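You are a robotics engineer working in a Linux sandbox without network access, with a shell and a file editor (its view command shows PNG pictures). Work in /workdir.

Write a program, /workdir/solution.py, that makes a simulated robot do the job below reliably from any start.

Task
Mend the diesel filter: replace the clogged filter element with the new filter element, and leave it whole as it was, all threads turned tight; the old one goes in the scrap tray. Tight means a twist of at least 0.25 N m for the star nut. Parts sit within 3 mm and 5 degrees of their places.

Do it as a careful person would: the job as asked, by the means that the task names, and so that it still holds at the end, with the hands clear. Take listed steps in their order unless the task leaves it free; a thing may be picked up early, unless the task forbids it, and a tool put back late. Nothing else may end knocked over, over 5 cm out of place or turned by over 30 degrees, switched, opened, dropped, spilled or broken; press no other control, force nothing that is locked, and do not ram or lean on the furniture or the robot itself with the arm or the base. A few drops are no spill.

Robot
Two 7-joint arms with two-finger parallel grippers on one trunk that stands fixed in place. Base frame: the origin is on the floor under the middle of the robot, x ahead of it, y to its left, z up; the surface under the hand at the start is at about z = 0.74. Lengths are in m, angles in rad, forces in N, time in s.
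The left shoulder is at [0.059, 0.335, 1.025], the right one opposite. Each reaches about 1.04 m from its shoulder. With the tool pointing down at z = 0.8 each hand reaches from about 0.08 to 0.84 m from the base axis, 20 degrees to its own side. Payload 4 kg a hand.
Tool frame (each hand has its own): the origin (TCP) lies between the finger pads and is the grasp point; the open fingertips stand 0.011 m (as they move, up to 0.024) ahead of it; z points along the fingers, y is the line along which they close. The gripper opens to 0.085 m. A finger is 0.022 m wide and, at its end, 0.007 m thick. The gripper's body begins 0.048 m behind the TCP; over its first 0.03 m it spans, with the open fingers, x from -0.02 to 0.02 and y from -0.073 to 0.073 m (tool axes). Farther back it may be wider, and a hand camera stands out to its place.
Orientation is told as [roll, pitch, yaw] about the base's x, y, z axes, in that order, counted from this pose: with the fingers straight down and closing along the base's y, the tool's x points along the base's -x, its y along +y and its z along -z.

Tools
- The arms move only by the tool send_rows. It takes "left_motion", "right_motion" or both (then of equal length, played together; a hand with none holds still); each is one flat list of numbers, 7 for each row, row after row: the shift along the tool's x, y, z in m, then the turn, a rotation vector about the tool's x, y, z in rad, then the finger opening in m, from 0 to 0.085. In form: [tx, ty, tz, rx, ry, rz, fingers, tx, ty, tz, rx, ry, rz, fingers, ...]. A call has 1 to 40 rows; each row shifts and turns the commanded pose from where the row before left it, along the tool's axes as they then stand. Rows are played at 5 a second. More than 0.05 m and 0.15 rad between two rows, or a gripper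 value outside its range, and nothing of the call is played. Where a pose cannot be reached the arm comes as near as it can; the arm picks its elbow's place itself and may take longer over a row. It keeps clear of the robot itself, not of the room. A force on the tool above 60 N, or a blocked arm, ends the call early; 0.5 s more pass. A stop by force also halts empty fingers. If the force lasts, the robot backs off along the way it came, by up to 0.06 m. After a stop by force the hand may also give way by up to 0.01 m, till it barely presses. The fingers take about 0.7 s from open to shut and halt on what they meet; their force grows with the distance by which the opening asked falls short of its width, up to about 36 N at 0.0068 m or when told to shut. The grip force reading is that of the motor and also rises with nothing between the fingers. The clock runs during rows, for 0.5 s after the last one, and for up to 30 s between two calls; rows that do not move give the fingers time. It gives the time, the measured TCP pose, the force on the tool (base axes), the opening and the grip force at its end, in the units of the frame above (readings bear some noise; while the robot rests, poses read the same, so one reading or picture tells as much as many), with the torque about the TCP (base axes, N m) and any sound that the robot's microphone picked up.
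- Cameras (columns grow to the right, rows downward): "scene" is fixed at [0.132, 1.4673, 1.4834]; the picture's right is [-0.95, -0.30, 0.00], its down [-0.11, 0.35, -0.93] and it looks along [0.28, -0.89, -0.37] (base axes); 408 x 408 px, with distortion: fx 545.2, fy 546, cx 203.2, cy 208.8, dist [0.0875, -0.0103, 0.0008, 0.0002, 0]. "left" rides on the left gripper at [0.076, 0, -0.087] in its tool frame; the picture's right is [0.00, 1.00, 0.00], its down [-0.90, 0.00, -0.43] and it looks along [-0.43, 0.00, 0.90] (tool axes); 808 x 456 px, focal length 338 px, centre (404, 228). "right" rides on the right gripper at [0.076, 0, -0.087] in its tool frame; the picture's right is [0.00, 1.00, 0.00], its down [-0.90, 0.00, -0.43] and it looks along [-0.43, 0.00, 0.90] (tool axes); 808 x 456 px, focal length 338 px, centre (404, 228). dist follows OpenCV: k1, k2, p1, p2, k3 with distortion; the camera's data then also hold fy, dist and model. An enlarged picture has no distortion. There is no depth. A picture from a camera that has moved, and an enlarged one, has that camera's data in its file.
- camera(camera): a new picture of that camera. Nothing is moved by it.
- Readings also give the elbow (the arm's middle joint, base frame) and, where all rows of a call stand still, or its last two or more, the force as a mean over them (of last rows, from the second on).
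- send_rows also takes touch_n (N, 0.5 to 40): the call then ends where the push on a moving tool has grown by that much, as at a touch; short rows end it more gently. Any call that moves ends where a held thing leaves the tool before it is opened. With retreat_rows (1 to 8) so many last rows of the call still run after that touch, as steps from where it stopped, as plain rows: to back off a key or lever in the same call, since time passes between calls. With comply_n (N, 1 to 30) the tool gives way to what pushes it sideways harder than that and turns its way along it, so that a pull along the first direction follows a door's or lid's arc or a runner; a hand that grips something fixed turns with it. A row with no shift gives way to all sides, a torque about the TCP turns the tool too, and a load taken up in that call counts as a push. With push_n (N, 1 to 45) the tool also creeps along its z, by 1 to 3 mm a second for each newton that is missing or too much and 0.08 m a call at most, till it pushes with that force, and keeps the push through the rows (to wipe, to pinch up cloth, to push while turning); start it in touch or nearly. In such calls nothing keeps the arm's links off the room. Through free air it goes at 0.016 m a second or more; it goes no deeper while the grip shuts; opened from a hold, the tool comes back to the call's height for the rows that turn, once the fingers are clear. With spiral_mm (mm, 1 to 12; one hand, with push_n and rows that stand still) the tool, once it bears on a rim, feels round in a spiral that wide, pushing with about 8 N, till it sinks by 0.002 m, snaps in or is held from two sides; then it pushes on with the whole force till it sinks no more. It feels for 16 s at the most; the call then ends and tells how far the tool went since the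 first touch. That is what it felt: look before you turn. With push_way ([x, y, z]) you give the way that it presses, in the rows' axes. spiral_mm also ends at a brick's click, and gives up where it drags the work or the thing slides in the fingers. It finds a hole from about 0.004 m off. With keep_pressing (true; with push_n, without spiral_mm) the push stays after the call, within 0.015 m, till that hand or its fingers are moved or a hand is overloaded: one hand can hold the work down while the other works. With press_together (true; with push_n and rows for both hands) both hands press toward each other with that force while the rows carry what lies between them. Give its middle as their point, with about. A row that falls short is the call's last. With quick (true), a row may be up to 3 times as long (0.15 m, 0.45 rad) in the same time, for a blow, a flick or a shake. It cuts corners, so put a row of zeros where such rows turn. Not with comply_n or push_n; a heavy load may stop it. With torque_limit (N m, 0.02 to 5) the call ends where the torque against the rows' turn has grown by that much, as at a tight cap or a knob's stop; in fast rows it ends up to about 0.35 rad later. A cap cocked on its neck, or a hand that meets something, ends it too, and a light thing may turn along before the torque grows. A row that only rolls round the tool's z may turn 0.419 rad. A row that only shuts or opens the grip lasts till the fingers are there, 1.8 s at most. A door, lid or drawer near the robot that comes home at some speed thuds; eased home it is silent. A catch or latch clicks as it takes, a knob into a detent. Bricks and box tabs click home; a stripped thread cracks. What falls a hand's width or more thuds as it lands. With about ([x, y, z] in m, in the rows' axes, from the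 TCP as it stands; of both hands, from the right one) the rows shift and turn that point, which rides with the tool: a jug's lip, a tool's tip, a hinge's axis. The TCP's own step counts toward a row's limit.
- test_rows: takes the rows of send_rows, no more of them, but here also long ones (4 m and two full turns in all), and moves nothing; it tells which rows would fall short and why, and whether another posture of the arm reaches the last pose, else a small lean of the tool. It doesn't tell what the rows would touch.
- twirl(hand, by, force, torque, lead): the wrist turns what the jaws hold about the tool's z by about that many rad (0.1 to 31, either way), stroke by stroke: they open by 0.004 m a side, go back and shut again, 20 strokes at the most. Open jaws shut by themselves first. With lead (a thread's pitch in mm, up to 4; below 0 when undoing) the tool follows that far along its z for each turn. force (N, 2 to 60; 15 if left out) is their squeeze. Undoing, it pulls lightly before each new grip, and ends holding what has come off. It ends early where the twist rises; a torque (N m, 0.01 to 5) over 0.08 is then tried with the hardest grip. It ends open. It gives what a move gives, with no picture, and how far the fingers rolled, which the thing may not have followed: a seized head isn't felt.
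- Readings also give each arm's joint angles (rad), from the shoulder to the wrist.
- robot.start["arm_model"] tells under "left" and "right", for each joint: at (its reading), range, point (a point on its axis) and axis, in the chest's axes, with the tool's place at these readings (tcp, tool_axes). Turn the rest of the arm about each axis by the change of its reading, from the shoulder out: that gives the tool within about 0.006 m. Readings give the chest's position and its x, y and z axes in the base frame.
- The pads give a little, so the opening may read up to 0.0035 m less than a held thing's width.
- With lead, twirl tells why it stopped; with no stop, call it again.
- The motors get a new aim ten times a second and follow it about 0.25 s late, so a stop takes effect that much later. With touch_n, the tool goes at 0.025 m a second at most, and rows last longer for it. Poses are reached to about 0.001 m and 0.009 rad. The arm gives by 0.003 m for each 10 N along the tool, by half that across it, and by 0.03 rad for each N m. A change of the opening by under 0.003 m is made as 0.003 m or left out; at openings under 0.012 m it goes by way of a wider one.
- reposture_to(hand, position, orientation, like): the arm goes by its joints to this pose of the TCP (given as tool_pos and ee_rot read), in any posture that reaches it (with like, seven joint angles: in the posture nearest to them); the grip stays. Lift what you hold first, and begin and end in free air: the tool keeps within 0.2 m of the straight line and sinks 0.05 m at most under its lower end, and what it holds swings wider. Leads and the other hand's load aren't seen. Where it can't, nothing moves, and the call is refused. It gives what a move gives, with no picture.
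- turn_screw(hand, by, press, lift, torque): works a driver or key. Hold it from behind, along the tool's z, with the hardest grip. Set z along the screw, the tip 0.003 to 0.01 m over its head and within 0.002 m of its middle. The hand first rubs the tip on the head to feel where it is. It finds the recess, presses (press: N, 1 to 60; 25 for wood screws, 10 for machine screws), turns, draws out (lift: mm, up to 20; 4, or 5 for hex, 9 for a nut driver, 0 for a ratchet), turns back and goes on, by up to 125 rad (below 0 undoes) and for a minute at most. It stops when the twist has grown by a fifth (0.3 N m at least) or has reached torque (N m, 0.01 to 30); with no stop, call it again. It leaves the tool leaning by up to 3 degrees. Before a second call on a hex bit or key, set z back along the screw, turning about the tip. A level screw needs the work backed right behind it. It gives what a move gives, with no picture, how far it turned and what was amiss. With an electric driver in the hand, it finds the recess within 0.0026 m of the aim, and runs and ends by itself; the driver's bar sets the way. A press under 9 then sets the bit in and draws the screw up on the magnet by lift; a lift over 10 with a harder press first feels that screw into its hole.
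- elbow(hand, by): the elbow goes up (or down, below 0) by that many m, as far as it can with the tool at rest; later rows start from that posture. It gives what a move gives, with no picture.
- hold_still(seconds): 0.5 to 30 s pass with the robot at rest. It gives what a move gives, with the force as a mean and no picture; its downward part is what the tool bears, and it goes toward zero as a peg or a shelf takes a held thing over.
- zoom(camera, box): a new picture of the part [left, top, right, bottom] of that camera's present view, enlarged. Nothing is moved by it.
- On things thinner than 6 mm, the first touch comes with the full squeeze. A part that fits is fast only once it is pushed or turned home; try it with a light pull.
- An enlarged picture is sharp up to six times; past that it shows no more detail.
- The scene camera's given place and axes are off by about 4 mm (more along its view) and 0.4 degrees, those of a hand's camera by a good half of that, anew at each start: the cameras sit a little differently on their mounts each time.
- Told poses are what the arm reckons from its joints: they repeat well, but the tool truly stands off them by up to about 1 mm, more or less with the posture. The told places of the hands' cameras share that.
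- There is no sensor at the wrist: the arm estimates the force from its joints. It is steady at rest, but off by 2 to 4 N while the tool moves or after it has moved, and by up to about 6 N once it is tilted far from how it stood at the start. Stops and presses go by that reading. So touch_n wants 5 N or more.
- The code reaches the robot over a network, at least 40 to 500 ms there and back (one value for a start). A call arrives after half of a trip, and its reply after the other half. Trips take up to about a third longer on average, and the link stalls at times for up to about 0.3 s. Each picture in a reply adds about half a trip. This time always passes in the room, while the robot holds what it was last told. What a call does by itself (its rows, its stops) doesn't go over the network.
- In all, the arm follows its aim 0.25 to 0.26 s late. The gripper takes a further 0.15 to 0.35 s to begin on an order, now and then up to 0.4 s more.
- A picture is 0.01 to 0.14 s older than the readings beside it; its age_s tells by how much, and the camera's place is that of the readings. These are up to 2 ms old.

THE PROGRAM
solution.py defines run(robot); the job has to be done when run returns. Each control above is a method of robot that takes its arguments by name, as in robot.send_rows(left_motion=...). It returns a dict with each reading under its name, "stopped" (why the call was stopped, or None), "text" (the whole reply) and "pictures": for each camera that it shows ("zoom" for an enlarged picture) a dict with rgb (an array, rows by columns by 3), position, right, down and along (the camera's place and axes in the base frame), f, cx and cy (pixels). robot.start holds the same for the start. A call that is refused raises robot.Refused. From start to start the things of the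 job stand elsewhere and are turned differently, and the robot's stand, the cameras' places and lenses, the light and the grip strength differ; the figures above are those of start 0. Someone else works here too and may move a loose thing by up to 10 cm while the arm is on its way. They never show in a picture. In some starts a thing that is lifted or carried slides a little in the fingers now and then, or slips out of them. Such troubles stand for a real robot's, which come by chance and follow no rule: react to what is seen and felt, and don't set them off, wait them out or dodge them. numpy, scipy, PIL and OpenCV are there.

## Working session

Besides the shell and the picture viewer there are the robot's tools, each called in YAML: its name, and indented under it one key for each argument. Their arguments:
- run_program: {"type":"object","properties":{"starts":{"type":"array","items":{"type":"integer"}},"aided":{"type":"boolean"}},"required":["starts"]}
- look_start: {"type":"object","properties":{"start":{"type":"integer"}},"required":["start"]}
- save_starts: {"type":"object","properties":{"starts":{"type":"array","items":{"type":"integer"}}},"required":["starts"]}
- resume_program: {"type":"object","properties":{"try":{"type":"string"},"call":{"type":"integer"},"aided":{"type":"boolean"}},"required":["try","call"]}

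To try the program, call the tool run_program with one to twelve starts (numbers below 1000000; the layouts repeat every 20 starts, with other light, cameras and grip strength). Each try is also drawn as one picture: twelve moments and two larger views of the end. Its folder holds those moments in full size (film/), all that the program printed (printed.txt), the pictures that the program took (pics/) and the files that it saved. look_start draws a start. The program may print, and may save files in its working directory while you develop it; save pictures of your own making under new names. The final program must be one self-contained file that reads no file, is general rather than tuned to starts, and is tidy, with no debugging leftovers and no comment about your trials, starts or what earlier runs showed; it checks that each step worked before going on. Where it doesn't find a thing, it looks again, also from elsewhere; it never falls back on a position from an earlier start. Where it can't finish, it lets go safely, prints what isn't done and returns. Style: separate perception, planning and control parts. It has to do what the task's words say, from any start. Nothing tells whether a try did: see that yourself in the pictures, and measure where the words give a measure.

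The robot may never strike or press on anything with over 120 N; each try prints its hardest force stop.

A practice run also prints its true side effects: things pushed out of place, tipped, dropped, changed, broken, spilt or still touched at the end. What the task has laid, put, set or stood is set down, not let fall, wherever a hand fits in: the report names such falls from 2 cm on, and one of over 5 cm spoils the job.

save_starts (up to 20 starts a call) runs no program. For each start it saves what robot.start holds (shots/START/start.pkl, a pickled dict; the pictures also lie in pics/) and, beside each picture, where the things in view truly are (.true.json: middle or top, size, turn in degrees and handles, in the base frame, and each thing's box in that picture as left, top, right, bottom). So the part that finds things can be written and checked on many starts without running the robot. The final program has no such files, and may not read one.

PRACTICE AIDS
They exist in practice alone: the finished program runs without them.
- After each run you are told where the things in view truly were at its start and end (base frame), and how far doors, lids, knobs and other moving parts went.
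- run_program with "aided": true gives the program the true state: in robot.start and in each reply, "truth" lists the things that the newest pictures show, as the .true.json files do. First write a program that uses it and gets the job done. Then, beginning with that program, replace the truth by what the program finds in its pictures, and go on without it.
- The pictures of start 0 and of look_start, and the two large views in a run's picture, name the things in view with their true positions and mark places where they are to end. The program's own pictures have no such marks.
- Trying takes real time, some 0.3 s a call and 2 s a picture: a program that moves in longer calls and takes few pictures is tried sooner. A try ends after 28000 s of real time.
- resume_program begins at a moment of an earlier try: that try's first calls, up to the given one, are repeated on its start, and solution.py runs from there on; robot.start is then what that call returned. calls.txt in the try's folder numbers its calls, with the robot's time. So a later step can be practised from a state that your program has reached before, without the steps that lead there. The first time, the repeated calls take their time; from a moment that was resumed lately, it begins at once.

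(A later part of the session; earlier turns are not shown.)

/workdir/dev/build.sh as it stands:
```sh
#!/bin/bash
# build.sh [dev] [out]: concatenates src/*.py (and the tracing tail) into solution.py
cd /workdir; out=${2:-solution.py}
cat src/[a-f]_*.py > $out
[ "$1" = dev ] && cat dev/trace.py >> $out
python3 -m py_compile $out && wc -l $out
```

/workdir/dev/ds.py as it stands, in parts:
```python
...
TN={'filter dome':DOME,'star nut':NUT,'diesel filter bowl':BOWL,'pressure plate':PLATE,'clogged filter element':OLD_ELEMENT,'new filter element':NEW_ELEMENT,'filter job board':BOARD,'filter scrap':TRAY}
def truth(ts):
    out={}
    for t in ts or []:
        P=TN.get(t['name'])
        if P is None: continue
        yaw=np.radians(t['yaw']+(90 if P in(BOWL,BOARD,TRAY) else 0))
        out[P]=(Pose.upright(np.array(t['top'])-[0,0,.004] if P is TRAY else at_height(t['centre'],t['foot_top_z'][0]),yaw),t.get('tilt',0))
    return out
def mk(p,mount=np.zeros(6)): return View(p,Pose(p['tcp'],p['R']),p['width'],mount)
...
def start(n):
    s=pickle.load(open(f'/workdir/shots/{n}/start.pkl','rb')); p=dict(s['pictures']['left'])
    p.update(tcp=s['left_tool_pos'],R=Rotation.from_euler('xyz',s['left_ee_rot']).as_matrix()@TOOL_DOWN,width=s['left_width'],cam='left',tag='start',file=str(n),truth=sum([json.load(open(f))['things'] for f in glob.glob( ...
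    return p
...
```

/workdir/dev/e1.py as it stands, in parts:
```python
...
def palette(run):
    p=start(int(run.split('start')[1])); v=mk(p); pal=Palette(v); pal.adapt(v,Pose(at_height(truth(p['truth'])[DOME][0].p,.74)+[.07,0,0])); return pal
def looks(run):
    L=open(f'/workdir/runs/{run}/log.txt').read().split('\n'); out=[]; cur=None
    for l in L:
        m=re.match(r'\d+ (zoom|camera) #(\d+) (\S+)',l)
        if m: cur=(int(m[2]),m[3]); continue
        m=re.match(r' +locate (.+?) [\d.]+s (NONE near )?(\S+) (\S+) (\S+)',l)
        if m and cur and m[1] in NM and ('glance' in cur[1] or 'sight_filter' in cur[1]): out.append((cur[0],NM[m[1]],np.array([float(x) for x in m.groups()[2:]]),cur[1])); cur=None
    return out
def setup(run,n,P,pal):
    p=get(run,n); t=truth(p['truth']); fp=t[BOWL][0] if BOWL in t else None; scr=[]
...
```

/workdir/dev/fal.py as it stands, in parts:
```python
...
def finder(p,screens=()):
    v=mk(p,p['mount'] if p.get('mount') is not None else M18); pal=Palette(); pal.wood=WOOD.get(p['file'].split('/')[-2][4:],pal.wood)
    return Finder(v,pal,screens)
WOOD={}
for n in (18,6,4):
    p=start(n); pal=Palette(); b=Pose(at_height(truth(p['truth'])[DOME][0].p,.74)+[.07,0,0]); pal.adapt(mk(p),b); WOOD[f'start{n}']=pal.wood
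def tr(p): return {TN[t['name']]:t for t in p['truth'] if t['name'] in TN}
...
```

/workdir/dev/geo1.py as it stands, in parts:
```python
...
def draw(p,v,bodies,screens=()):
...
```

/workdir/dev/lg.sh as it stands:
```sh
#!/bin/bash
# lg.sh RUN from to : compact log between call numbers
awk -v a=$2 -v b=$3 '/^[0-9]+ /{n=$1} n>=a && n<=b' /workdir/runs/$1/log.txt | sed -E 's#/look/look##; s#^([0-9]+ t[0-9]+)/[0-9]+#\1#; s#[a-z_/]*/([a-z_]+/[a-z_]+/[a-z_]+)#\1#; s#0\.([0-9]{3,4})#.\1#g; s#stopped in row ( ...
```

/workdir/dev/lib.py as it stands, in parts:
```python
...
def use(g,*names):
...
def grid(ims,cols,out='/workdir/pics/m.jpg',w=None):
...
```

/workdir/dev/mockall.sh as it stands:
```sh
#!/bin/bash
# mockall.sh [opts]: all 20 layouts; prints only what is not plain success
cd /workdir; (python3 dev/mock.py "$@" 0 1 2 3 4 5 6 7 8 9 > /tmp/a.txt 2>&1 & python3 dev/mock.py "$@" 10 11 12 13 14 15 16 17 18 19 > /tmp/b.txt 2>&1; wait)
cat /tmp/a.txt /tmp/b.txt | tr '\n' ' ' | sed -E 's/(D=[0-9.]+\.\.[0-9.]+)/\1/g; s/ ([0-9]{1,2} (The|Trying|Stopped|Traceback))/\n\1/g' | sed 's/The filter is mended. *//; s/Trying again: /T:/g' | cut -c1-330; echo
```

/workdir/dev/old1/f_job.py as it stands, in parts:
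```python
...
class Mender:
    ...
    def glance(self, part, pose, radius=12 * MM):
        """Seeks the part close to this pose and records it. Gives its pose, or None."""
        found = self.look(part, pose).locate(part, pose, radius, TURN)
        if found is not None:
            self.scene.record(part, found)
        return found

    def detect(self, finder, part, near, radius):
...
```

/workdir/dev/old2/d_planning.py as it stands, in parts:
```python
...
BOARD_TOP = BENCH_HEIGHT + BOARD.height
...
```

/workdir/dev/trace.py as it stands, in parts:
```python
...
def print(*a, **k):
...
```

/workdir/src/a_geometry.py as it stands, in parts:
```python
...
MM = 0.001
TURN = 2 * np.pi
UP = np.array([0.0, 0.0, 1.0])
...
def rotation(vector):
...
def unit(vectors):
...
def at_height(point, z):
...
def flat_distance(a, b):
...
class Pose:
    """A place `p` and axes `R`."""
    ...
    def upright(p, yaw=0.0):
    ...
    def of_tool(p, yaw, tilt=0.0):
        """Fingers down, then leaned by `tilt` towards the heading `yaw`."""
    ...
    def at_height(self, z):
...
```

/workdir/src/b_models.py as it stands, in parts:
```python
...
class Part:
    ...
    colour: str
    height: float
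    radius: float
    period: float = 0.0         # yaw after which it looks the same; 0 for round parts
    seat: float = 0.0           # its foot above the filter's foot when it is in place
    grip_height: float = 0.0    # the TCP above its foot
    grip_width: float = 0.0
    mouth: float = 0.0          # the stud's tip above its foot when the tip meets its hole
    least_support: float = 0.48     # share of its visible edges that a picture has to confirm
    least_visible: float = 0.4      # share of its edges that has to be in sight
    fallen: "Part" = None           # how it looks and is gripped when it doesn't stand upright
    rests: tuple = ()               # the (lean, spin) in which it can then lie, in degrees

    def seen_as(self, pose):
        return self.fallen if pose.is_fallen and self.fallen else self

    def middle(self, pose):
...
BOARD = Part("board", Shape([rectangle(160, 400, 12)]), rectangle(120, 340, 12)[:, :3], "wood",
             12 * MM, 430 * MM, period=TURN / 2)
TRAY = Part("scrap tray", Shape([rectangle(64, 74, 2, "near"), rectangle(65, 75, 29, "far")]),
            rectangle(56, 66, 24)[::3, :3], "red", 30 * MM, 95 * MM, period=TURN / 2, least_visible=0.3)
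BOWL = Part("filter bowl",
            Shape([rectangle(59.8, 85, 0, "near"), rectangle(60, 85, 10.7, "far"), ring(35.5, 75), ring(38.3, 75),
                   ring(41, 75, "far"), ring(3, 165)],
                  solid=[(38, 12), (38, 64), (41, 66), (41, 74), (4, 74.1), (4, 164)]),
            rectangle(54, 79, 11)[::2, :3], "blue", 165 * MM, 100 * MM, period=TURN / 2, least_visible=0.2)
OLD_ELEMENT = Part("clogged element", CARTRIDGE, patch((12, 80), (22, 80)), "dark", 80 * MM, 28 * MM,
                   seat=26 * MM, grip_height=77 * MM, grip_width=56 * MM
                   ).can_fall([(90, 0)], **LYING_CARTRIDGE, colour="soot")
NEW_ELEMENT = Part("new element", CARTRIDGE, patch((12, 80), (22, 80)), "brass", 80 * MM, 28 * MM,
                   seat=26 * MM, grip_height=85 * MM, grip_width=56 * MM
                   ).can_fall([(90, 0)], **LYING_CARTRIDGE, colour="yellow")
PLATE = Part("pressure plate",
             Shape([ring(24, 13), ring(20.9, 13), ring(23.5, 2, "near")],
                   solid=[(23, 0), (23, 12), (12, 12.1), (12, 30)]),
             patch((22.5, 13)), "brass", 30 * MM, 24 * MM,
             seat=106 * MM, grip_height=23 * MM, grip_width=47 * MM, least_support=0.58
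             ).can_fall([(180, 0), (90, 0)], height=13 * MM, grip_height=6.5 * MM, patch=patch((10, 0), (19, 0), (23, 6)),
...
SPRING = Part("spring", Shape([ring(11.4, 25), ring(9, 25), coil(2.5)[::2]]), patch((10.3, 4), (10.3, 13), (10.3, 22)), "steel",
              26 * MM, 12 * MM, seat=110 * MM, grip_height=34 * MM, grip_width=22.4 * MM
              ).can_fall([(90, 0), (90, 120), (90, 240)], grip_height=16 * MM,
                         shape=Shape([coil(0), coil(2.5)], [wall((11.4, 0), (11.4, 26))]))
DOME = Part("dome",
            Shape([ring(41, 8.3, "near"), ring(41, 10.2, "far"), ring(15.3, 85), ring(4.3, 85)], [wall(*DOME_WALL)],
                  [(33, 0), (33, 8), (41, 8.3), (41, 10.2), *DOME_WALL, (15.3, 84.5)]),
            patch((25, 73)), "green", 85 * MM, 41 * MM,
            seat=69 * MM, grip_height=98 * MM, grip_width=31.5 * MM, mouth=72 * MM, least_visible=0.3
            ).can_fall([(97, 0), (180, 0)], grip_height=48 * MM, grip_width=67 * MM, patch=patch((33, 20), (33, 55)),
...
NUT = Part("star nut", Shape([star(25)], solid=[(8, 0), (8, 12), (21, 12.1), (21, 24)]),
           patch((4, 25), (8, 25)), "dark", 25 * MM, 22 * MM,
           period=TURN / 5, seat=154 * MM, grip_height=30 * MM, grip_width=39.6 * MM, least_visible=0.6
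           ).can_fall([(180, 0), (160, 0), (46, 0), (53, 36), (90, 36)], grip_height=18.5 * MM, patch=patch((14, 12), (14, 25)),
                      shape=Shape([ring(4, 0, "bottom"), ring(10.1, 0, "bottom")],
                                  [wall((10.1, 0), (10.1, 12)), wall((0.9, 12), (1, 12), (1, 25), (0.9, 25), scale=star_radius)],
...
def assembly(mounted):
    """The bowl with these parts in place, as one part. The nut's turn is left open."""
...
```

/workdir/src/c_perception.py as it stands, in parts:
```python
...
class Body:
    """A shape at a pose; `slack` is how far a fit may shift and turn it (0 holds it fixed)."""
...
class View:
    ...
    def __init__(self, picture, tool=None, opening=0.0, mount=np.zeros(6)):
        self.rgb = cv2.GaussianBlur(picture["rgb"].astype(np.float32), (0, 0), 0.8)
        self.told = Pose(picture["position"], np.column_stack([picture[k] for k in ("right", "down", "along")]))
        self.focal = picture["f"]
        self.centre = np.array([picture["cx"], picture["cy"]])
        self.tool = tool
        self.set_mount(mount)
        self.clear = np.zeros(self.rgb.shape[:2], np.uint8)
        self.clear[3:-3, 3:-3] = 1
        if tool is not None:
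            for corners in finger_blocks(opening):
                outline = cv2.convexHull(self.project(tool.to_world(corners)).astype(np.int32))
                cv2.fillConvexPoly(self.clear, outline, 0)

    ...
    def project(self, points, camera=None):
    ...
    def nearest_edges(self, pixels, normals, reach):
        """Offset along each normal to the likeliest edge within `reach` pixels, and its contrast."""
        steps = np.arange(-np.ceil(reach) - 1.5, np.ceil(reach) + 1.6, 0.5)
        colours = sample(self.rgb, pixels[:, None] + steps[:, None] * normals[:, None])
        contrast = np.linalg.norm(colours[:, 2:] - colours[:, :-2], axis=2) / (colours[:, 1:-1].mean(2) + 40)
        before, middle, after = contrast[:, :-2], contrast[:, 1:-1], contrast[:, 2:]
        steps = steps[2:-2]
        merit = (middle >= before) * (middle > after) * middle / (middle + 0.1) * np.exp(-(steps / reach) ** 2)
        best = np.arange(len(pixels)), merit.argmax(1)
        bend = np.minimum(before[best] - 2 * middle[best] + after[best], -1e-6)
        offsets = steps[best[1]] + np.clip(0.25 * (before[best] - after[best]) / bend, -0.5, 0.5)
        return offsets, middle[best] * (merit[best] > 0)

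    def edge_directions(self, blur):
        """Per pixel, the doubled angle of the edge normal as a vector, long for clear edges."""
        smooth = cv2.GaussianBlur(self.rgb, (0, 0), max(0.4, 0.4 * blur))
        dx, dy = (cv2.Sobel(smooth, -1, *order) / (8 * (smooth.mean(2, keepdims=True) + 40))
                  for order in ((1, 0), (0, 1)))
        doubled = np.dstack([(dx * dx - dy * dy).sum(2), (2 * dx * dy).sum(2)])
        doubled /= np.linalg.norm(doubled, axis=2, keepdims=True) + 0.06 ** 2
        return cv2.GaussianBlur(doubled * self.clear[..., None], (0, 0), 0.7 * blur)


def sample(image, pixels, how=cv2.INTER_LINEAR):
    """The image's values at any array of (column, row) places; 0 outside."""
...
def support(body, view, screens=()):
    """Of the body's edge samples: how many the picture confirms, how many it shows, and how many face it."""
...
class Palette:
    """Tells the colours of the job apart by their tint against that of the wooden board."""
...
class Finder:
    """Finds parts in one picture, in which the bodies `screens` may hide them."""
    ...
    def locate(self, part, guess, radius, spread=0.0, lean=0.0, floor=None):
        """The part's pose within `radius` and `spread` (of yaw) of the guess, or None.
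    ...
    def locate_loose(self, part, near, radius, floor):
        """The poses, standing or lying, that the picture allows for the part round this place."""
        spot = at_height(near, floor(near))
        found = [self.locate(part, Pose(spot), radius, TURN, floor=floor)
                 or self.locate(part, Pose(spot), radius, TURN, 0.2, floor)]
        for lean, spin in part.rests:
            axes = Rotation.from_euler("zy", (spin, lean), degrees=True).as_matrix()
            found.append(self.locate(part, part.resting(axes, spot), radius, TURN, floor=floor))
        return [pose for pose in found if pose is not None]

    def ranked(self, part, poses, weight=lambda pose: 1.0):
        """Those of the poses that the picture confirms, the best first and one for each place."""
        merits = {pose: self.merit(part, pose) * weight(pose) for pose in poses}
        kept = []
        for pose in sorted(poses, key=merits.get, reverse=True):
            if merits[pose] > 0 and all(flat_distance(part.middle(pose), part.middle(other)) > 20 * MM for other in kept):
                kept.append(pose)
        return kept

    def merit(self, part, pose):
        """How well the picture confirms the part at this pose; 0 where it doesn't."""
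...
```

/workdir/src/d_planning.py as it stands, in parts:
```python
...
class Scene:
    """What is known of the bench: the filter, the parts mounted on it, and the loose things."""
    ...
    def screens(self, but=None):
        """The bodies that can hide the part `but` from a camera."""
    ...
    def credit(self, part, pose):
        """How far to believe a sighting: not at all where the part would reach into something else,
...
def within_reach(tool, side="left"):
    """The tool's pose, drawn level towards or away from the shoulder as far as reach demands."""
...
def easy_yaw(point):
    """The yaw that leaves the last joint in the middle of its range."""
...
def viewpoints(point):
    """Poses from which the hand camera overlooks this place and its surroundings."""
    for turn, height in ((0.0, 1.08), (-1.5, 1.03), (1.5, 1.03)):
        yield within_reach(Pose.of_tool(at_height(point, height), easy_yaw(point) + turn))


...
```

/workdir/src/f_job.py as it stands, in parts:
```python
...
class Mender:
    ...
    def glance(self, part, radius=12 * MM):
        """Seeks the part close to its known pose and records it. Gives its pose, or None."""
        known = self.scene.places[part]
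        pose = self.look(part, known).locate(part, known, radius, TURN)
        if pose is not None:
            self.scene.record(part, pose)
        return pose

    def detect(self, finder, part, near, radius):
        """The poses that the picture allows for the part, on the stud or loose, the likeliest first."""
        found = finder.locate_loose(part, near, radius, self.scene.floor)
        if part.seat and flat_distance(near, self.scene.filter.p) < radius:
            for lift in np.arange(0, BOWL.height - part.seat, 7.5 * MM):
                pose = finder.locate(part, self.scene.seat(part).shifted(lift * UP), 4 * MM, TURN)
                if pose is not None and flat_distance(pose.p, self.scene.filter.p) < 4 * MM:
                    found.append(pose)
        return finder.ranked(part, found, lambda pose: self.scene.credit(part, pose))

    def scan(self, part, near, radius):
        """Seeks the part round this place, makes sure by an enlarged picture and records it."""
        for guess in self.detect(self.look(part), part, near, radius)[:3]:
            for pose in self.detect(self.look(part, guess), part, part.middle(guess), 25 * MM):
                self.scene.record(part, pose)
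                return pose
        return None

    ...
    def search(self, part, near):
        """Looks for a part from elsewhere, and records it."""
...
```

```bash
cd /workdir; python3 - <<'E'
def sub(f,a,b):
    s=open(f).read(); assert s.count(a)==1,(f,a,s.count(a)); open(f,'w').write(s.replace(a,b))
c='src/c_perception.py'; d='src/d_planning.py'
sub(c,'''(0, 0), 0.8)
''','''(0, 0), 0.8)
        self.vivid = 3 * self.rgb - 2 * self.rgb.mean(2, keepdims=True)     # edges of hue outweigh those of shade
''')
sub(c,"colours = sample(self.rgb, pixels[:, None]","colours = sample(self.vivid, pixels[:, None]")
sub(c,"cv2.GaussianBlur(self.rgb, (0, 0), max(","cv2.GaussianBlur(self.vivid, (0, 0), max(")
sub(d,'''        yield within_reach(Pose.of_tool(at_height(point, height), easy_yaw(point) + turn))
''','''        tool = within_reach(Pose.of_tool(at_height(point, height), easy_yaw(point) + turn))
        lean = np.cross(-UP, unit(at_height(point, BOARD_TOP) - tool.p))
        yield within_reach(Pose(tool.p, rotation(0.8 * lean) @ tool.R))
''')
E
sed -i 's/pal=Palette(); pal.wood/pal=Palette(v); pal.wood/; s/p=start(n); pal=Palette();/p=start(n); pal=Palette(mk(p));/' dev/fal.py
cd dev; time python3 e1.py tray,bowl,element,plate,dome,nut 022,023
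```

```text
scrap tray 25/28 sup [0.35 0.6  0.82 0.92] vis [0.23 0.23 0.5 ] col [0.   0.45 1.  ] rms [7.2 3.5 0.3] max [13.5  8.5  0.8]
    023_33:26 MISS 0.35 v0.23 c0.00; 022_4:26 MISS 0.60 v0.23 c0.33; 023_32:26 MISS 0.60 v0.23 c0.67; 023_36:71 0.73 v0.41 c0.93; 023_28:29 0.80 v0.67 c1.00; 023_36:29 0.81 v0.64 c1.00; 022_3:29 0.82 v0.68 c1.00
filter bowl 62/62 sup [0.69 0.73 0.78 0.83] vis [1. 1. 1.] col [0.83 0.84 0.92] rms [1.  1.2 0.6] max [2.2 2.5 1.3]
    023_28:52 0.69 v1.00 c0.83; 023_37:52 0.70 v1.00 c0.85; 022_4:50 0.72 v1.00 c0.91; 023_30:46 0.73 v1.00 c0.92; 023_39:52 0.73 v1.00 c0.83; 023_36:49 0.76 v1.00 c0.93; 023_25:46 0.76 v1.00 c0.93
clogged element 59/60 sup [0.   0.81 0.88 0.92] vis [0.12 0.49 0.56] col [0. 1. 1.] rms [1.2 1.1 0.9] max [2.5 2.3 3.6]
    023_36:72 MISS 0.00 v0.12 c0.00; 023_32:32 0.79 v0.55 c1.00; 023_29:27 0.81 v0.53 c0.93; 023_32:31 0.81 v0.55 c1.00; 022_4:31 0.81 v0.49 c1.00; 023_32:35 0.81 v1.00 c1.00; 023_30:27 0.82 v0.54 c1.00
new element 46/46 sup [0.81 0.84 0.88 0.91] vis [0.49 0.5  1.  ] col [0.93 1.   1.  ] rms [0.9 1.  0.4] max [1.7 2.  1.3]
    023_29:33 0.81 v1.00 c1.00; 023_30:33 0.83 v1.00 c1.00; 023_29:37 0.84 v0.57 c1.00; 023_37:37 0.86 v0.56 c1.00; 023_35:40 0.86 v1.00 c1.00; 022_1:34 0.86 v1.00 c1.00; 022_3:34 0.86 v1.00 c1.00
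pressure plate 94/94 sup [0.7  0.75 0.83 0.88] vis [0.91 0.91 1.  ] col [0.88 0.94 1.  ] rms [0.9 0.9 0.3] max [2.1 2.  1.2]
    023_29:43 0.70 v0.92 c1.00; 023_39:43 0.73 v0.92 c1.00; 023_39:44 0.73 v0.93 c1.00; 023_20:44 0.73 v0.91 c1.00; 023_30:43 0.75 v0.92 c1.00; 022_6:44 0.75 v0.91 c1.00; 022_4:47 0.76 v0.91 c1.00
dome 85/85 sup [0.68 0.75 0.82 0.86] vis [0.78 0.8  0.92] col [0.91 1.   1.  ] rms [0.9 0.9 0.5] max [1.8 2.  1.8]
    023_29:17 0.68 v0.93 c1.00; 023_29:51 0.71 v0.93 c1.00; 023_39:18 0.73 v0.81 c1.00; 023_20:18 0.74 v0.81 c1.00; 023_29:47 0.75 v1.00 c1.00; 023_30:18 0.76 v0.79 c1.00; 023_28:18 0.77 v0.81 c1.00
star nut 113/113 sup [0.69 0.74 0.83 0.88] vis [1. 1. 1.] col [1. 1. 1.] rms [0.9 1.1 0.6] max [2.  2.7 1.8]
    023_29:162 0.69 v1.00 c1.00; 023_20:60 0.70 v1.00 c1.00; 023_39:80 0.71 v1.00 c1.00; 023_25:57 0.72 v1.00 c1.00; 023_37:141 0.72 v1.00 c1.00; 023_30:59 0.74 v1.00 c1.00; 023_20:57 0.74 v1.00 c1.00
real	1m23.127s
user	2m34.115s
sys	0m2.778s
```

```bash
cd /workdir/dev; cat > e2.py <<'E'
# survey on the start pictures
from ds import *
import multiprocessing as mp
use(globals(),'a','b','c','d'); import ds
for k,v in list(globals().items()):
    if k[0]!='_' and k!='TN' and hasattr(ds,k): setattr(ds,k,v)
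NM={P.name:P for P in (BOARD,TRAY,BOWL,OLD_ELEMENT,NEW_ELEMENT,PLATE,DOME,NUT,SPRING)}
for k in TN: TN[k]=NM[TN[k].name]
def job(n):
    p=start(n); v=mk(p); t=truth(p['truth']); f=at_height(t[DOME][0].p,.752); F=Finder(v,Palette(v)); A=assembly([OLD_ELEMENT,PLATE,DOME,NUT]); out={}
    def rec(k,P,q,T):
        if q is None: out[k]=(99,0,0); return
        c,s,fa=support(Body(P.seen_as(q).shape,q),v,F.screens); out[k]=(flat_distance(q.p,T)*1e3,c/s,s/fa)
    q=F.locate(A,Pose([.5,.1,.752]),.45,TURN); rec('filter',A,q,f); sc=Scene(Pose(f))
    sc.board=F.locate(BOARD,sc.filter.at_height(.74),.18,.08); rec('board',BOARD,sc.board,f+[.07,0,0]); sc.board=Pose(f+[.07,0,-.012])
    for P,T in ((NEW_ELEMENT,t[NEW_ELEMENT][0].p),(TRAY,f+[0,-.265,0])):
        F.screens=sc.screens(P); r=F.ranked(P,F.locate_loose(P,f,.42,sc.floor),lambda q:sc.credit(P,q)); rec(P.name,P,r[0] if r else None,T)
    return out
if __name__=='__main__':
    with mp.Pool(2) as pool: R=pool.map(job,range(80))
    for k in R[0]:
        X=np.array([r[k] for r in R]); ok=X[:,0]<99
        print(k,'miss',np.nonzero(~ok)[0].tolist(),'err',np.percentile(X[ok,0],[50,90,100]).round(1),'sup',np.percentile(X[ok,1],[0,10,50]).round(2),'vis',np.percentile(X[ok,2],[0,10,50]).round(2))
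E
time python3 e2.py; grep -h -B1 'locate scrap' ../runs/023_start3[0-6]/log.txt | grep -v '^--' | cut -c1-130 | awk '/err/ && ($(NF-2)>5 || $(NF-2)<-5)' | head -8
```

```text
filter miss [] err [3.3 5.4 9.5] sup [0.75 0.79 0.87] vis [0.44 0.71 0.94]
board miss [36] err [ 2.9  6.9 38. ] sup [0.75 0.83 0.98] vis [0.59 0.62 0.78]
new element miss [] err [ 2.7  4.5 10.1] sup [0.7  0.77 0.82] vis [0.82 1.   1.  ]
scrap tray miss [] err [ 4.7  7.8 11. ] sup [0.89 0.95 0.98] vis [0.5 0.7 1. ]
      locate scrap tray 0.7s 0.5931 -0.1960 0.7456 yaw -0.1 lean 0.0 moved 6.8 1.0 0.3 m 8 err 8.1 -1.0 -10.4
      locate scrap tray 0.6s 0.5473 -0.3451 0.7516 yaw 0.0 lean 0.0 moved 11.9 -1.1 -2.1 m 26 err 12.3 -0.1 -4.4
      locate scrap tray 0.8s 0.5175 -0.2516 0.7564 yaw 90.6 lean 0.0 moved -17.3 -270.2 -6.6 m 39 err -17.5 -6.6 0.4
      locate scrap tray 0.3s 0.5129 -0.2486 0.7567 yaw 0.2 lean 0.0 moved -4.6 3.0 0.3 m 20 err -22.1 -3.6 0.7
      locate scrap tray 0.8s 0.5498 -0.2466 0.7518 yaw 0.2 lean 0.0 moved 14.7 0.2 -0.2 m 25 err 14.8 -1.6 -4.2
      locate scrap tray 0.6s 0.5418 -0.2467 0.7520 yaw 0.3 lean 0.0 moved -8.0 -0.1 0.2 m 13 err 6.8 -1.7 -4.0
      locate scrap tray 0.3s 0.5476 -0.2393 0.7520 yaw 90.1 lean 0.0 moved 5.8 7.4 -0.0 m 22 err 12.6 6.7 -4.0
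      locate scrap tray 0.6s 0.5964 -0.2455 0.7492 yaw 0.4 lean 0.0 moved 6.7 0.1 0.2 m 22 err 11.4 -0.5 -6.8
real	2m29.435s
user	4m45.224s
sys	0m4.407s
```

```bash
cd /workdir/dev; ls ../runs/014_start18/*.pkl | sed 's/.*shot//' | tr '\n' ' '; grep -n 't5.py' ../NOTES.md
```

```text
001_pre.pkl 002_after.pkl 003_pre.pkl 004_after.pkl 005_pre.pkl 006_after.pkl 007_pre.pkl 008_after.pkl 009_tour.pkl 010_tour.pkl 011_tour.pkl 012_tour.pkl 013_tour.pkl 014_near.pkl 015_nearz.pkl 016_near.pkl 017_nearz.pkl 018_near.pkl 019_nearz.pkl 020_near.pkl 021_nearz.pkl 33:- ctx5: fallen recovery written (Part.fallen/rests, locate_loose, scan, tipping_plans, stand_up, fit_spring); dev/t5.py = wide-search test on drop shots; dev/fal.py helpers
```

```bash
cd /workdir/dev; cat > c3.py <<'E'
from e1 import *
ims=[]
for run in ('023_start35','023_start36'):
    pal=palette(run)
    for n,P,g,st in looks(run):
        if P is not TRAY: continue
        p,t,F,Q=setup(run,n,P,pal); T=t[P][0]
        q=F.locate(TRAY,Pose.upright(T.p+[.002,-.002,0],0),12*MM,TURN)
        ims.append(draw(p,F.view,[Body(TRAY.shape,T)],F.screens,f'{run[-2:]}:{n} truth; found {None if q is None else np.round((q.p-T.p)*1e3)}'))
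grid(ims[:6],3,w=600)
E
python3 c3.py
```

```text
(no output)
```

View /workdir/pics/m.jpg

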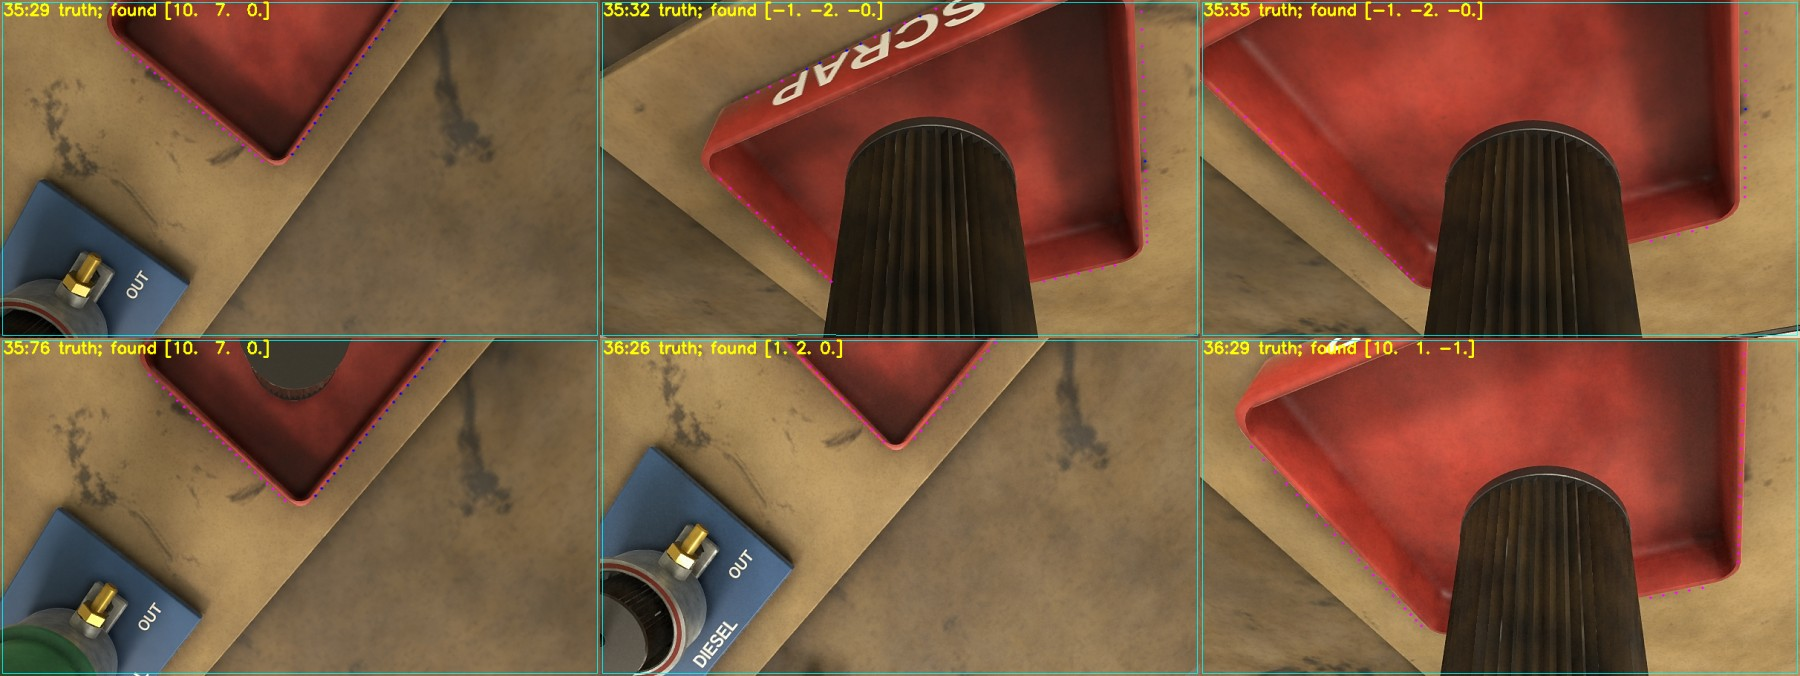

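```bash
cd /workdir; sed -i 's/pose = self.look(part, known).locate(part, known, radius, TURN)/pose = self.look(part, known).locate(part, known, radius, NUT.period \/ 2)/' src/f_job.py; cd dev; time python3 t5.py nut,plate,spring,dome,element 9,10,11,14,16 | sed 's/ [0-9]*s\b//g'
```

```text
014/9 element: - | plate: - | dome: - | nut: ok 5mm m71 | spring: -
014/10 element: - | plate: LEAN 166/0 m57 | dome: - | nut: FALSE [0.23 0.13 0.75] l109 m12 | spring: FALSE [0.56 0.02 0.78] l13 m7
014/11 element: LEAN 82/90 m38 | plate: - | dome: - | nut: FALSE [0.24 0.36 0.76] l51 m24 | spring: -
014/14 element: ok 1mm m82 | plate: - | dome: - | nut: ok 6mm m73 | spring: -
014/16 element: - | plate: ok 1mm m68 | dome: - | nut: - | spring: -
015/9 element: ok 1mm m71 | plate: ok 7mm m49 | dome: ok 2mm m100 | nut: ok 2mm m79 | spring: -
015/10 element: ok 3mm m80 | plate: ok 2mm m54 | dome: ok 3mm m95 | nut: ok 2mm m81 | spring: FALSE [0.54 0.07 0.78] l10 m6
015/11 element: ok 2mm m97 | plate: ok 4mm m49 | dome: ok 3mm m103 | nut: ok 3mm m64 | spring: -
015/14 element: ok 0mm m79 | plate: ok 3mm m44 | dome: MISS | nut: - | spring: -
015/16 element: ok 1mm m75 | plate: ok 4mm m50 | dome: ok 3mm m104 | nut: ok 2mm m57 | spring: FALSE [0.54 0.07 0.78] l90 m14
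016/9 element: ok 2mm m77 | plate: ok 6mm m52 | dome: - | nut: ok 2mm m47 | spring: ok 2mm m50
016/10 element: - | plate: LEAN 118/180 m41 | dome: - | nut: ok 8mm m43 | spring: LEAN 0/90 m16
016/11 element: ok 1mm m61 | plate: - | dome: - | nut: ok 1mm m46 | spring: -
016/14 element: ok 1mm m82 | plate: - | dome: ok 1mm m96 | nut: ok 1mm m40 | spring: -
016/16 element: MISS | plate: ok 4mm m35 | dome: - | nut: ok 2mm m54 | spring: LEAN 0/90 m13
017/9 element: ok 3mm m90 | plate: ok 4mm m75 | dome: - | nut: ok 2mm m74 | spring: ok 2mm m44
017/10 element: ok 3mm m80 | plate: ok 4mm m56 | dome: - | nut: ok 4mm m81 | spring: -
017/11 element: ok 4mm m77 | plate: - | dome: - | nut: ok 1mm m76 | spring: -
017/14 element: ok 3mm m82 | plate: ok 3mm m67 | dome: - | nut: MISS | spring: -
017/16 element: ok 1mm m80 | plate: ok 3mm m74 | dome: - | nut: ok 2mm m75 | spring: ok 5mm m55
real	2m1.625s
user	3m51.380s
sys	0m3.266s
```

```bash
cd /workdir; sed -i 's/least_support: float = 0.48 /least_support: float = 0.55 /; s/least_support=0.58/least_support=0.6/' src/b_models.py; cd dev; python3 t5.py nut,plate,spring,dome,element 9,10,11,14,16,18,20 | sed 's/ [0-9]*s\b//g' > /tmp/t5.txt; grep -o -E '[a-z]+: (ok|MISS|FALSE|LEAN)' /tmp/t5.txt | sort | uniq -c | tr '\n' ';'; echo;  sed -E 's/[a-z]+: (ok [0-9]+mm m[0-9]+|-)( \|)? ?//g' /tmp/t5.txt | grep :
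```

```text
      2 dome: MISS;      4 dome: ok;      1 element: LEAN;      7 element: ok;      1 nut: FALSE;      8 nut: ok;      1 plate: LEAN;      8 plate: ok;      2 spring: FALSE;
014/10 plate: LEAN 166/0 m57 | 
014/11 element: LEAN 82/90 m38 | nut: FALSE [0.24 0.36 0.76] l51 m24 | 
015/14 dome: MISS | 
015/16 spring: FALSE [0.54 0.07 0.78] l88 m14
015/18 dome: MISS | spring: FALSE [0.54 0.07 0.78] l86 m27multiprocessing.pool.RemoteTraceback: 
"""
Traceback (most recent call last):
  File "/workdir/dev/t5.py", line 10, in job
    r,n=a; p=get(r,n); t=tr(p); out=[]
             ~~~^^^^^
  File "/workdir/dev/lib.py", line 9, in get
    def get(run,n): return load(glob.glob(f'/workdir/runs/{run}/shot{n:03d}*')[0])
                                ~~~~~~~~~~~~~~~~~~~~~~~~~~~~~~~~~~~~~~~~~~~~~~^^^
IndexError: list index out of range
"""

The above exception was the direct cause of the following exception:

Traceback (most recent call last):
  File "/workdir/dev/t5.py", line 36, in <module>
    for s in pool.imap(job,L): print(s,flush=True)
             ~~~~~~~~~^^^^^^^
IndexError: list index out of range
```

```bash
cd /workdir; dev/lg.sh 023_start35 70 100 150 | grep -v 'locate [a-z ]* [0-9.]*s NONE' | head -64
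```

```text
70 t183 grasp/travel/move 3  p .5343 .0183 .9497 r 2.557 F 0.0 -0.8 -0.7 Mz 0.16 w .0531 j7 .326
71 t185 lower_round/lower_to/feel 8 {'touch_n': 6.0} p .5342 .0186 .9198 r 2.557 F 1.0 -1.4 -0.4 Mz 0.19 w .0531 j7 .342
72 zoom #18 pick/grasp/glance
  locate dome 0.2s .5346 .0188 .8209 yaw -0.0 lean 0.0 moved -0.1 0.2 -0.4 m 58 err -0.4 -1.2 -0.1
73 t187 pick/grasp/move 2  p .5343 .0188 .9190 r 2.557 F 0.7 -1.5 -0.2 Mz 0.18 w .0531 j7 .342
74 t189 grasp/shut_on/set_fingers 1  p .5345 .0191 .9191 r 2.557 F 1.1 -0.9 -0.4 Mz 0.2 w .0319 j7 .342
75 t194 pick/draw_off_stud/feel 22 {'touch_n': 12.0} p .5337 .0184 1.0254 r 2.559 F -1.9 -0.8 -2.7 Mz 0.24 w .0319 j7 .278
76 t196 carry/travel/move 10  p .5835 .2181 1.0145 r 2.923 F 0.6 0.9 1.0 Mz 0.41 w 0.0 j7 .354 heard: thud STOP6 the held thing left the tool
>>> Trying again: a part slipped out of the fingers.
77 t198 regroup/set_fingers 1  p .5839 .2177 1.0145 r 2.921 F 0.0 1.2 0.6 Mz 0.38 w .0853 j7 .354
78 t200 regroup/wait hold_still {'seconds': 1.0} p .5839 .2177 1.0145 r 2.921 F 0.1 1.2 0.5 Mz 0.39 w .0853 j7 .354
79 t201 tour/travel/move 4  p .5831 .2179 1.0799 r 2.921 F -0.3 -0.1 -1.7 Mz 0.25 w .0853 j7 .307
80 camera #19 regroup/search/scan
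  T pressure plate .535 0.02 .858 -90.0 0
  T spring .535 0.02 .862 -90.0 0
  T dome .599 .267 .789 -5.0 97
  T clogged element .535 0.02 .778 -90.0 0
  locate dome 0.9s .5882 .2255 .7901 yaw 76.0 lean 97.2 moved 46.7 7.6 -3.4 m 92 err -0.6 -0.6 -4.3
81 zoom #20 regroup/search/scan
82 t209 tour/travel/move 12  p .5832 .2182 1.0303 r 1.424 F -0.1 0.3 2.2 Mz 0.22 w .0853 j7 1.698
83 camera #21 regroup/search/scan
  locate dome 0.9s .5888 .2241 .7893 yaw 76.2 lean 93.7 moved 47.2 6.2 -4.2 m 106 err 0.0 -1.8 -2.5
84 zoom #22 regroup/search/scan
  locate dome 1.3s .5885 .2249 .7937 yaw 75.9 lean 97.6 moved 31.7 -40.3 0.2 m 61 err -0.1 -1.2 -0.9
85 zoom #23 regroup/sight/glance
  locate new element 0.1s .4499 .2001 .7522 yaw -0.0 lean 0.0 moved 1.3 -0.5 0.7 m 87 err -0.1 -1.9 0.2
86 t219 tour/travel/move 10  p .5346 .0187 1.0799 r 2.555 F -0.4 1.2 -0.7 Mz 0.24 w .0853 j7 .237
87 camera #24 take_off/free_spots
88 t222 hover_over/travel/move 6  p .5345 .0187 .9750 r -3.128 F -0.5 0.8 1.3 Mz 0.22 w .0853 j7 -.234
89 t224 approach/hover_over/set_fingers 1  p .5345 .0187 .9750 r -3.129 F -0.6 0.8 1.3 Mz 0.21 w .0693 j7 -.234
90 zoom #25 hover_over/sight/glance
  locate pressure plate 0.1s .5347 .0185 .8586 yaw -0.0 lean 0.0 moved -0.1 -0.2 0.6 m 55 err -0.3 -1.5 0.6
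91 t226 grasp/travel/move 4  p .5346 .0183 .9110 r -3.129 F -0.8 0.5 2.7 Mz 0.2 w .0693 j7 -.194
92 t228 lower_round/lower_to/feel 8 {'touch_n': 6.0} p .5347 .0188 .8807 r -3.129 F -0.7 -0.5 2.6 Mz 0.28 w .0693 j7 -.176
93 zoom #26 pick/grasp/glance
  locate pressure plate 0.1s .5345 .0185 .8577 yaw -0.0 lean 0.0 moved -0.2 0.0 -0.9 m 60 err -0.5 -1.5 -0.3
94 t230 pick/grasp/move 2  p .5338 .0180 .8802 r -3.129 F -0.4 -0.6 2.1 Mz 0.29 w .0693 j7 -.178
95 t232 grasp/shut_on/set_fingers 1  p .5340 .0192 .8807 r -3.128 F -0.5 -1.3 1.8 Mz 0.26 w .0481 j7 -.176
96 t236 pick/draw_off_stud/feel 14 {'touch_n': 12.0} p .5341 .0190 .9507 r -3.128 F 0.0 0.3 -2.2 Mz 0.24 w .0481 j7 -0.22
97 t238 carry/travel/move 10  p .3737 .1195 .7878 r -3.140 F -1.0 -0.9 -0.6 Mz 0.25 w .0481 j7 0.12
98 zoom #27 set_down/sight_held/look
  T pressure plate .375 .119 .765 -91.0 0
  T spring .374 0.12 .769 -91.0 0
  locate pressure plate 0.1s .3742 .1182 .7650 yaw -0.7 lean 0.7 moved 0.0 -1.3 0.1 m 45 err -0.8 -0.8 -0.0
  locate pressure plate 0.0s .3746 .1182 .7654 yaw -0.7 lean 0.0 moved 0.4 0.0 0.4 m 43 err -0.4 -0.8 0.4
  locate_held pressure plate 0.2s .3746 .1182 .7654 yaw -0.7 lean 0.0 moved 0.5 -1.3 0.5 m 43 err -0.4 -0.8 0.4
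99 t240 carry/travel/move 2  p .3736 .1201 .7878 r -3.140 F -0.4 -1.5 -0.8 Mz 0.26 w .0481 j7 .122
100 t243 set_down/lower_to/feel 11 {'touch_n': 6.0} p .3738 .1203 .7626 r -3.140 F -1.1 -0.8 2.6 Mz 0.32 w .0481 j7 .175 STOP9 touch
```

```bash
cd /workdir/dev; cat > e3.py <<'E'
# support of fallen parts in zoomed pictures
from t5 import *
import os,re
def job(a):
    r,n=a; p=get(r,n); t=tr(p); out=[]
    if abs(p['f']-338)<30 or p['width']<.03: return out
    f=np.array([.585,.07,.752]) if r.endswith('18') else np.array([.535,.02,.752]); sc=Scene(Pose(f)); sc.board=Pose(f+[.07,0,-.012]); sc.mounted=[OLD_ELEMENT]; sc.places={}
    F=finder(p,sc.screens())
    for P in (NEW_ELEMENT,PLATE,DOME,NUT,SPRING):
        if P not in t or t[P]['tilt']<30: continue
        c=np.array(t[P]['centre'])
        if np.linalg.norm(F.view.project(c)-[404,228])>150: continue
        P.fallen.least_support=.2; q=F.ranked(P,F.locate_loose(P,c,.025,sc.floor))
        if not q: out.append((P.name,r[:3],n,0,0,0,0)); continue
        a,b,d=support(Body(P.seen_as(q[0]).shape,q[0]),F.view,F.screens); out.append((P.name,r[:3],n,a/b,b/d,np.degrees(q[0].lean),t[P]['tilt']))
    return out
if __name__=='__main__':
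    L=[(r,int(f[4:7])) for r in ['014_start18','015_start18','016_start18','017_start18','020_start18','021_start18','023_start35'] for f in sorted(os.listdir('../runs/'+r)) if re.search('(nearz|scan|glance).pkl',f)]
    with mp.Pool(2) as pool: R=sum(pool.map(job,L,4),[])
    for P in (NEW_ELEMENT,PLATE,DOME,NUT,SPRING):
        X=sorted([r for r in R if r[0]==P.name],key=lambda r:r[3]); print(P.name,len(X),'med %.2f'%np.median([r[3] for r in X]),'; '.join(f'{r[1]}:{r[2]} {r[3]:.2f} v{r[4]:.2f} l{r[5]:.0f}/{r[6]}' for r in X[:6]))
E
time python3 e3.py
```

```text
new element 11 med 0.89 020:24 0.87 v1.00 l89/90; 020:26 0.87 v1.00 l89/90; 020:12 0.88 v1.00 l91/90; 020:30 0.88 v1.00 l0/180; 020:21 0.89 v1.00 l91/90; 020:28 0.89 v1.00 l0/180
pressure plate 12 med 0.89 020:10 0.68 v1.00 l180/180; 016:17 0.84 v1.00 l177/180; 021:8 0.85 v1.00 l178/180; 021:6 0.86 v1.00 l177/180; 020:31 0.88 v1.00 l179/180; 021:17 0.89 v1.00 l179/180
dome 11 med 0.70 020:6 0.60 v1.00 l98/97; 020:17 0.65 v1.00 l97/97; 020:15 0.66 v1.00 l97/97; 016:21 0.68 v0.96 l97/97; 023:55 0.68 v1.00 l97/97; 023:53 0.70 v1.00 l97/97
star nut 22 med 0.90 021:4 0.00 v0.00 l0/0; 015:19 0.70 v1.00 l161/159; 021:8 0.79 v1.00 l161/159; 015:17 0.79 v1.00 l160/159; 021:13 0.84 v1.00 l160/159; 021:11 0.85 v1.00 l160/159
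spring 15 med 0.62 015:17 0.00 v0.00 l0/0; 017:15 0.00 v0.00 l0/0; 020:50 0.61 v1.00 l91/90; 020:53 0.61 v1.00 l89/90; 020:51 0.61 v1.00 l88/90; 020:22 0.61 v1.00 l83/90
real	1m24.069s
user	2m37.042s
sys	0m1.479s
```

```bash
cd /workdir; python3 - <<'E'
def sub(f,a,b,n=1):
    s=open(f).read(); assert s.count(a)==n,(f,a,s.count(a)); open(f,'w').write(s.replace(a,b))
b='src/b_models.py'
sub(b,"least_support: float = 0.55 ","least_support: float = 0.48 ")
sub(b,"grip_width=56 * MM\n","grip_width=56 * MM, least_support=0.55\n",2)
sub(b,"grip_width=39.6 * MM, least_visible=0.6\n","grip_width=39.6 * MM,\n           least_support=0.57, least_visible=0.6\n")
E
cd dev; cat > c4.py <<'E'
from t5 import *
ims=[]
for r,n,P in (('023_start35',19,DOME),('023_start35',20,DOME),('015_start18',17,SPRING),('017_start18',15,SPRING)):
    p=get(r,n); F=finder(p); c=np.array(tr(p)[P]['centre']); im=draw(p,F.view,[],(),f'{r[:3]}:{n} tilt {tr(p)[P]["tilt"]} z {c[2]}'); cv2.circle(im,tuple(int(x) for x in F.view.project(c)),40,(255,0,255),1); ims.append(im)
grid(ims,2,w=600)
E
python3 c4.py
```

```text
(no output)
```

View /workdir/pics/m.jpg

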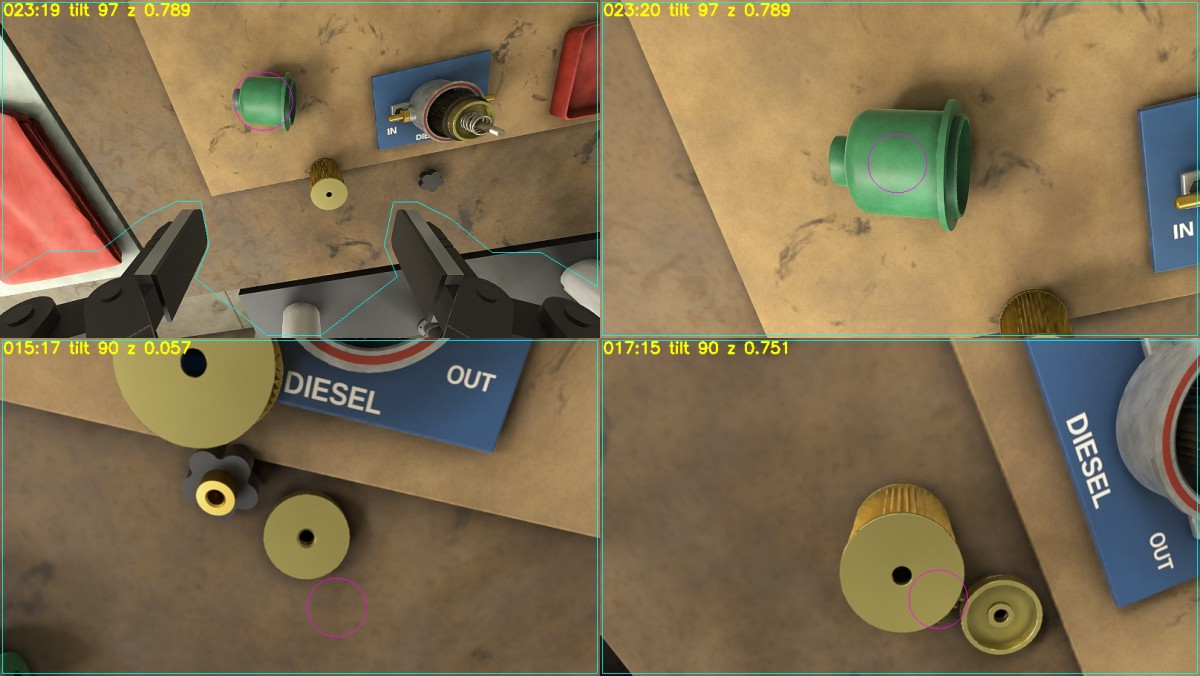

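```bash
cd /workdir; python3 - <<'E'
def sub(f,a,b,n=1):
    s=open(f).read(); assert s.count(a)==n,(f,a,s.count(a)); open(f,'w').write(s.replace(a,b))
f='src/f_job.py'; c='src/c_perception.py'
sub(f,"def detect(self, finder, part, near, radius):","def detect(self, finder, part, near, radius, hint=None):")
sub(f,'''        found = finder.locate_loose(part, near, radius, self.scene.floor)
''','''        found = finder.locate_loose(part, near, radius, self.scene.floor)
        found.append(hint and finder.locate(part, hint, 6 * MM, 0.15))
''')
sub(f,"part.middle(guess), 25 * MM):","part.middle(guess), 25 * MM, guess):")
sub(c,'''        """Those of the poses that the picture confirms, the best first and one for each place."""
        merits = {pose: self.merit(part, pose) * weight(pose) for pose in poses}
        kept = []
        for pose in sorted(poses, key=merits.get, reverse=True):''','''        """Those of the poses (or None) that the picture confirms, the best first and one for each place."""
        merits = {pose: self.merit(part, pose) * weight(pose) for pose in poses if pose is not None}
        kept = []
        for pose in sorted(merits, key=merits.get, reverse=True):''')
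sub(c,"        return [pose for pose in found if pose is not None]\n","        return found\n")
E
cd dev; cat > c4.py <<'E'
from t5 import *
p=get('023_start35',20); F=finder(p); c=np.array(tr(p)[DOME]['centre'])
for d in ([0,0,0],[.005,0,0],[0,.006,0],[-.004,-.004,0]):
  for q in F.locate_loose(DOME,c+d,.025,lambda x:.752+0*np.asarray(x)[...,0]):
    if q: print(DOME.middle(q).round(4),np.degrees(q.lean).round(),np.round(support(Body(DOME.seen_as(q).shape,q),F.view)))
E
python3 c4.py; cd ..; dev/build.sh dev; dev/mockall.sh | awk '{print $1,$2,$4,$5,$6,$8}' | tr '\n' ';'
```

```text
[0.5983 0.2659 0.7874] 97.0 [180. 246. 246.]
[0.5983 0.2659 0.7874] 97.0 [176. 246. 246.]
[0.5983 0.2659 0.7874] 97.0 [178. 246. 246.]
[0.5983 0.2659 0.7874] 97.0 [177. 246. 246.]
1845 solution.py
0 ok=True sim=536 calls=[246, 66] D=0.377..0.715;1 ok=True sim=536 calls=[246, 66] D=0.387..0.713;2 ok=True sim=533 calls=[248, 68] D=0.394..0.712;3 ok=True sim=536 calls=[246, 66] D=0.391..0.713;4 ok=True sim=535 calls=[246, 66] D=0.475..0.726;5 ok=True sim=548 calls=[254, 67] D=0.396..0.713;6 ok=True sim=536 calls=[246, 66] D=0.386..0.712;7 ok=True sim=534 calls=[246, 66] D=0.441..0.715;8 ok=True sim=535 calls=[248, 68] D=0.365..0.682;9 ok=True sim=530 calls=[246, 68] D=0.418..0.715;10 ok=True sim=536 calls=[247, 68] D=0.463..0.715;11 ok=True sim=532 calls=[246, 66] D=0.459..0.715;12 ok=True sim=536 calls=[246, 66] D=0.470..0.726;13 ok=True sim=537 calls=[248, 66] D=0.448..0.715;14 ok=True sim=536 calls=[246, 66] D=0.452..0.715;15 ok=True sim=535 calls=[246, 66] D=0.407..0.712;16 ok=True sim=536 calls=[248, 68] D=0.428..0.715;17 ok=True sim=534 calls=[244, 66] D=0.372..0.682;18 ok=True sim=543 calls=[253, 69] D=0.408..0.715;19 ok=True sim=537 calls=[248, 66] D=0.387..0.712;     ;
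```

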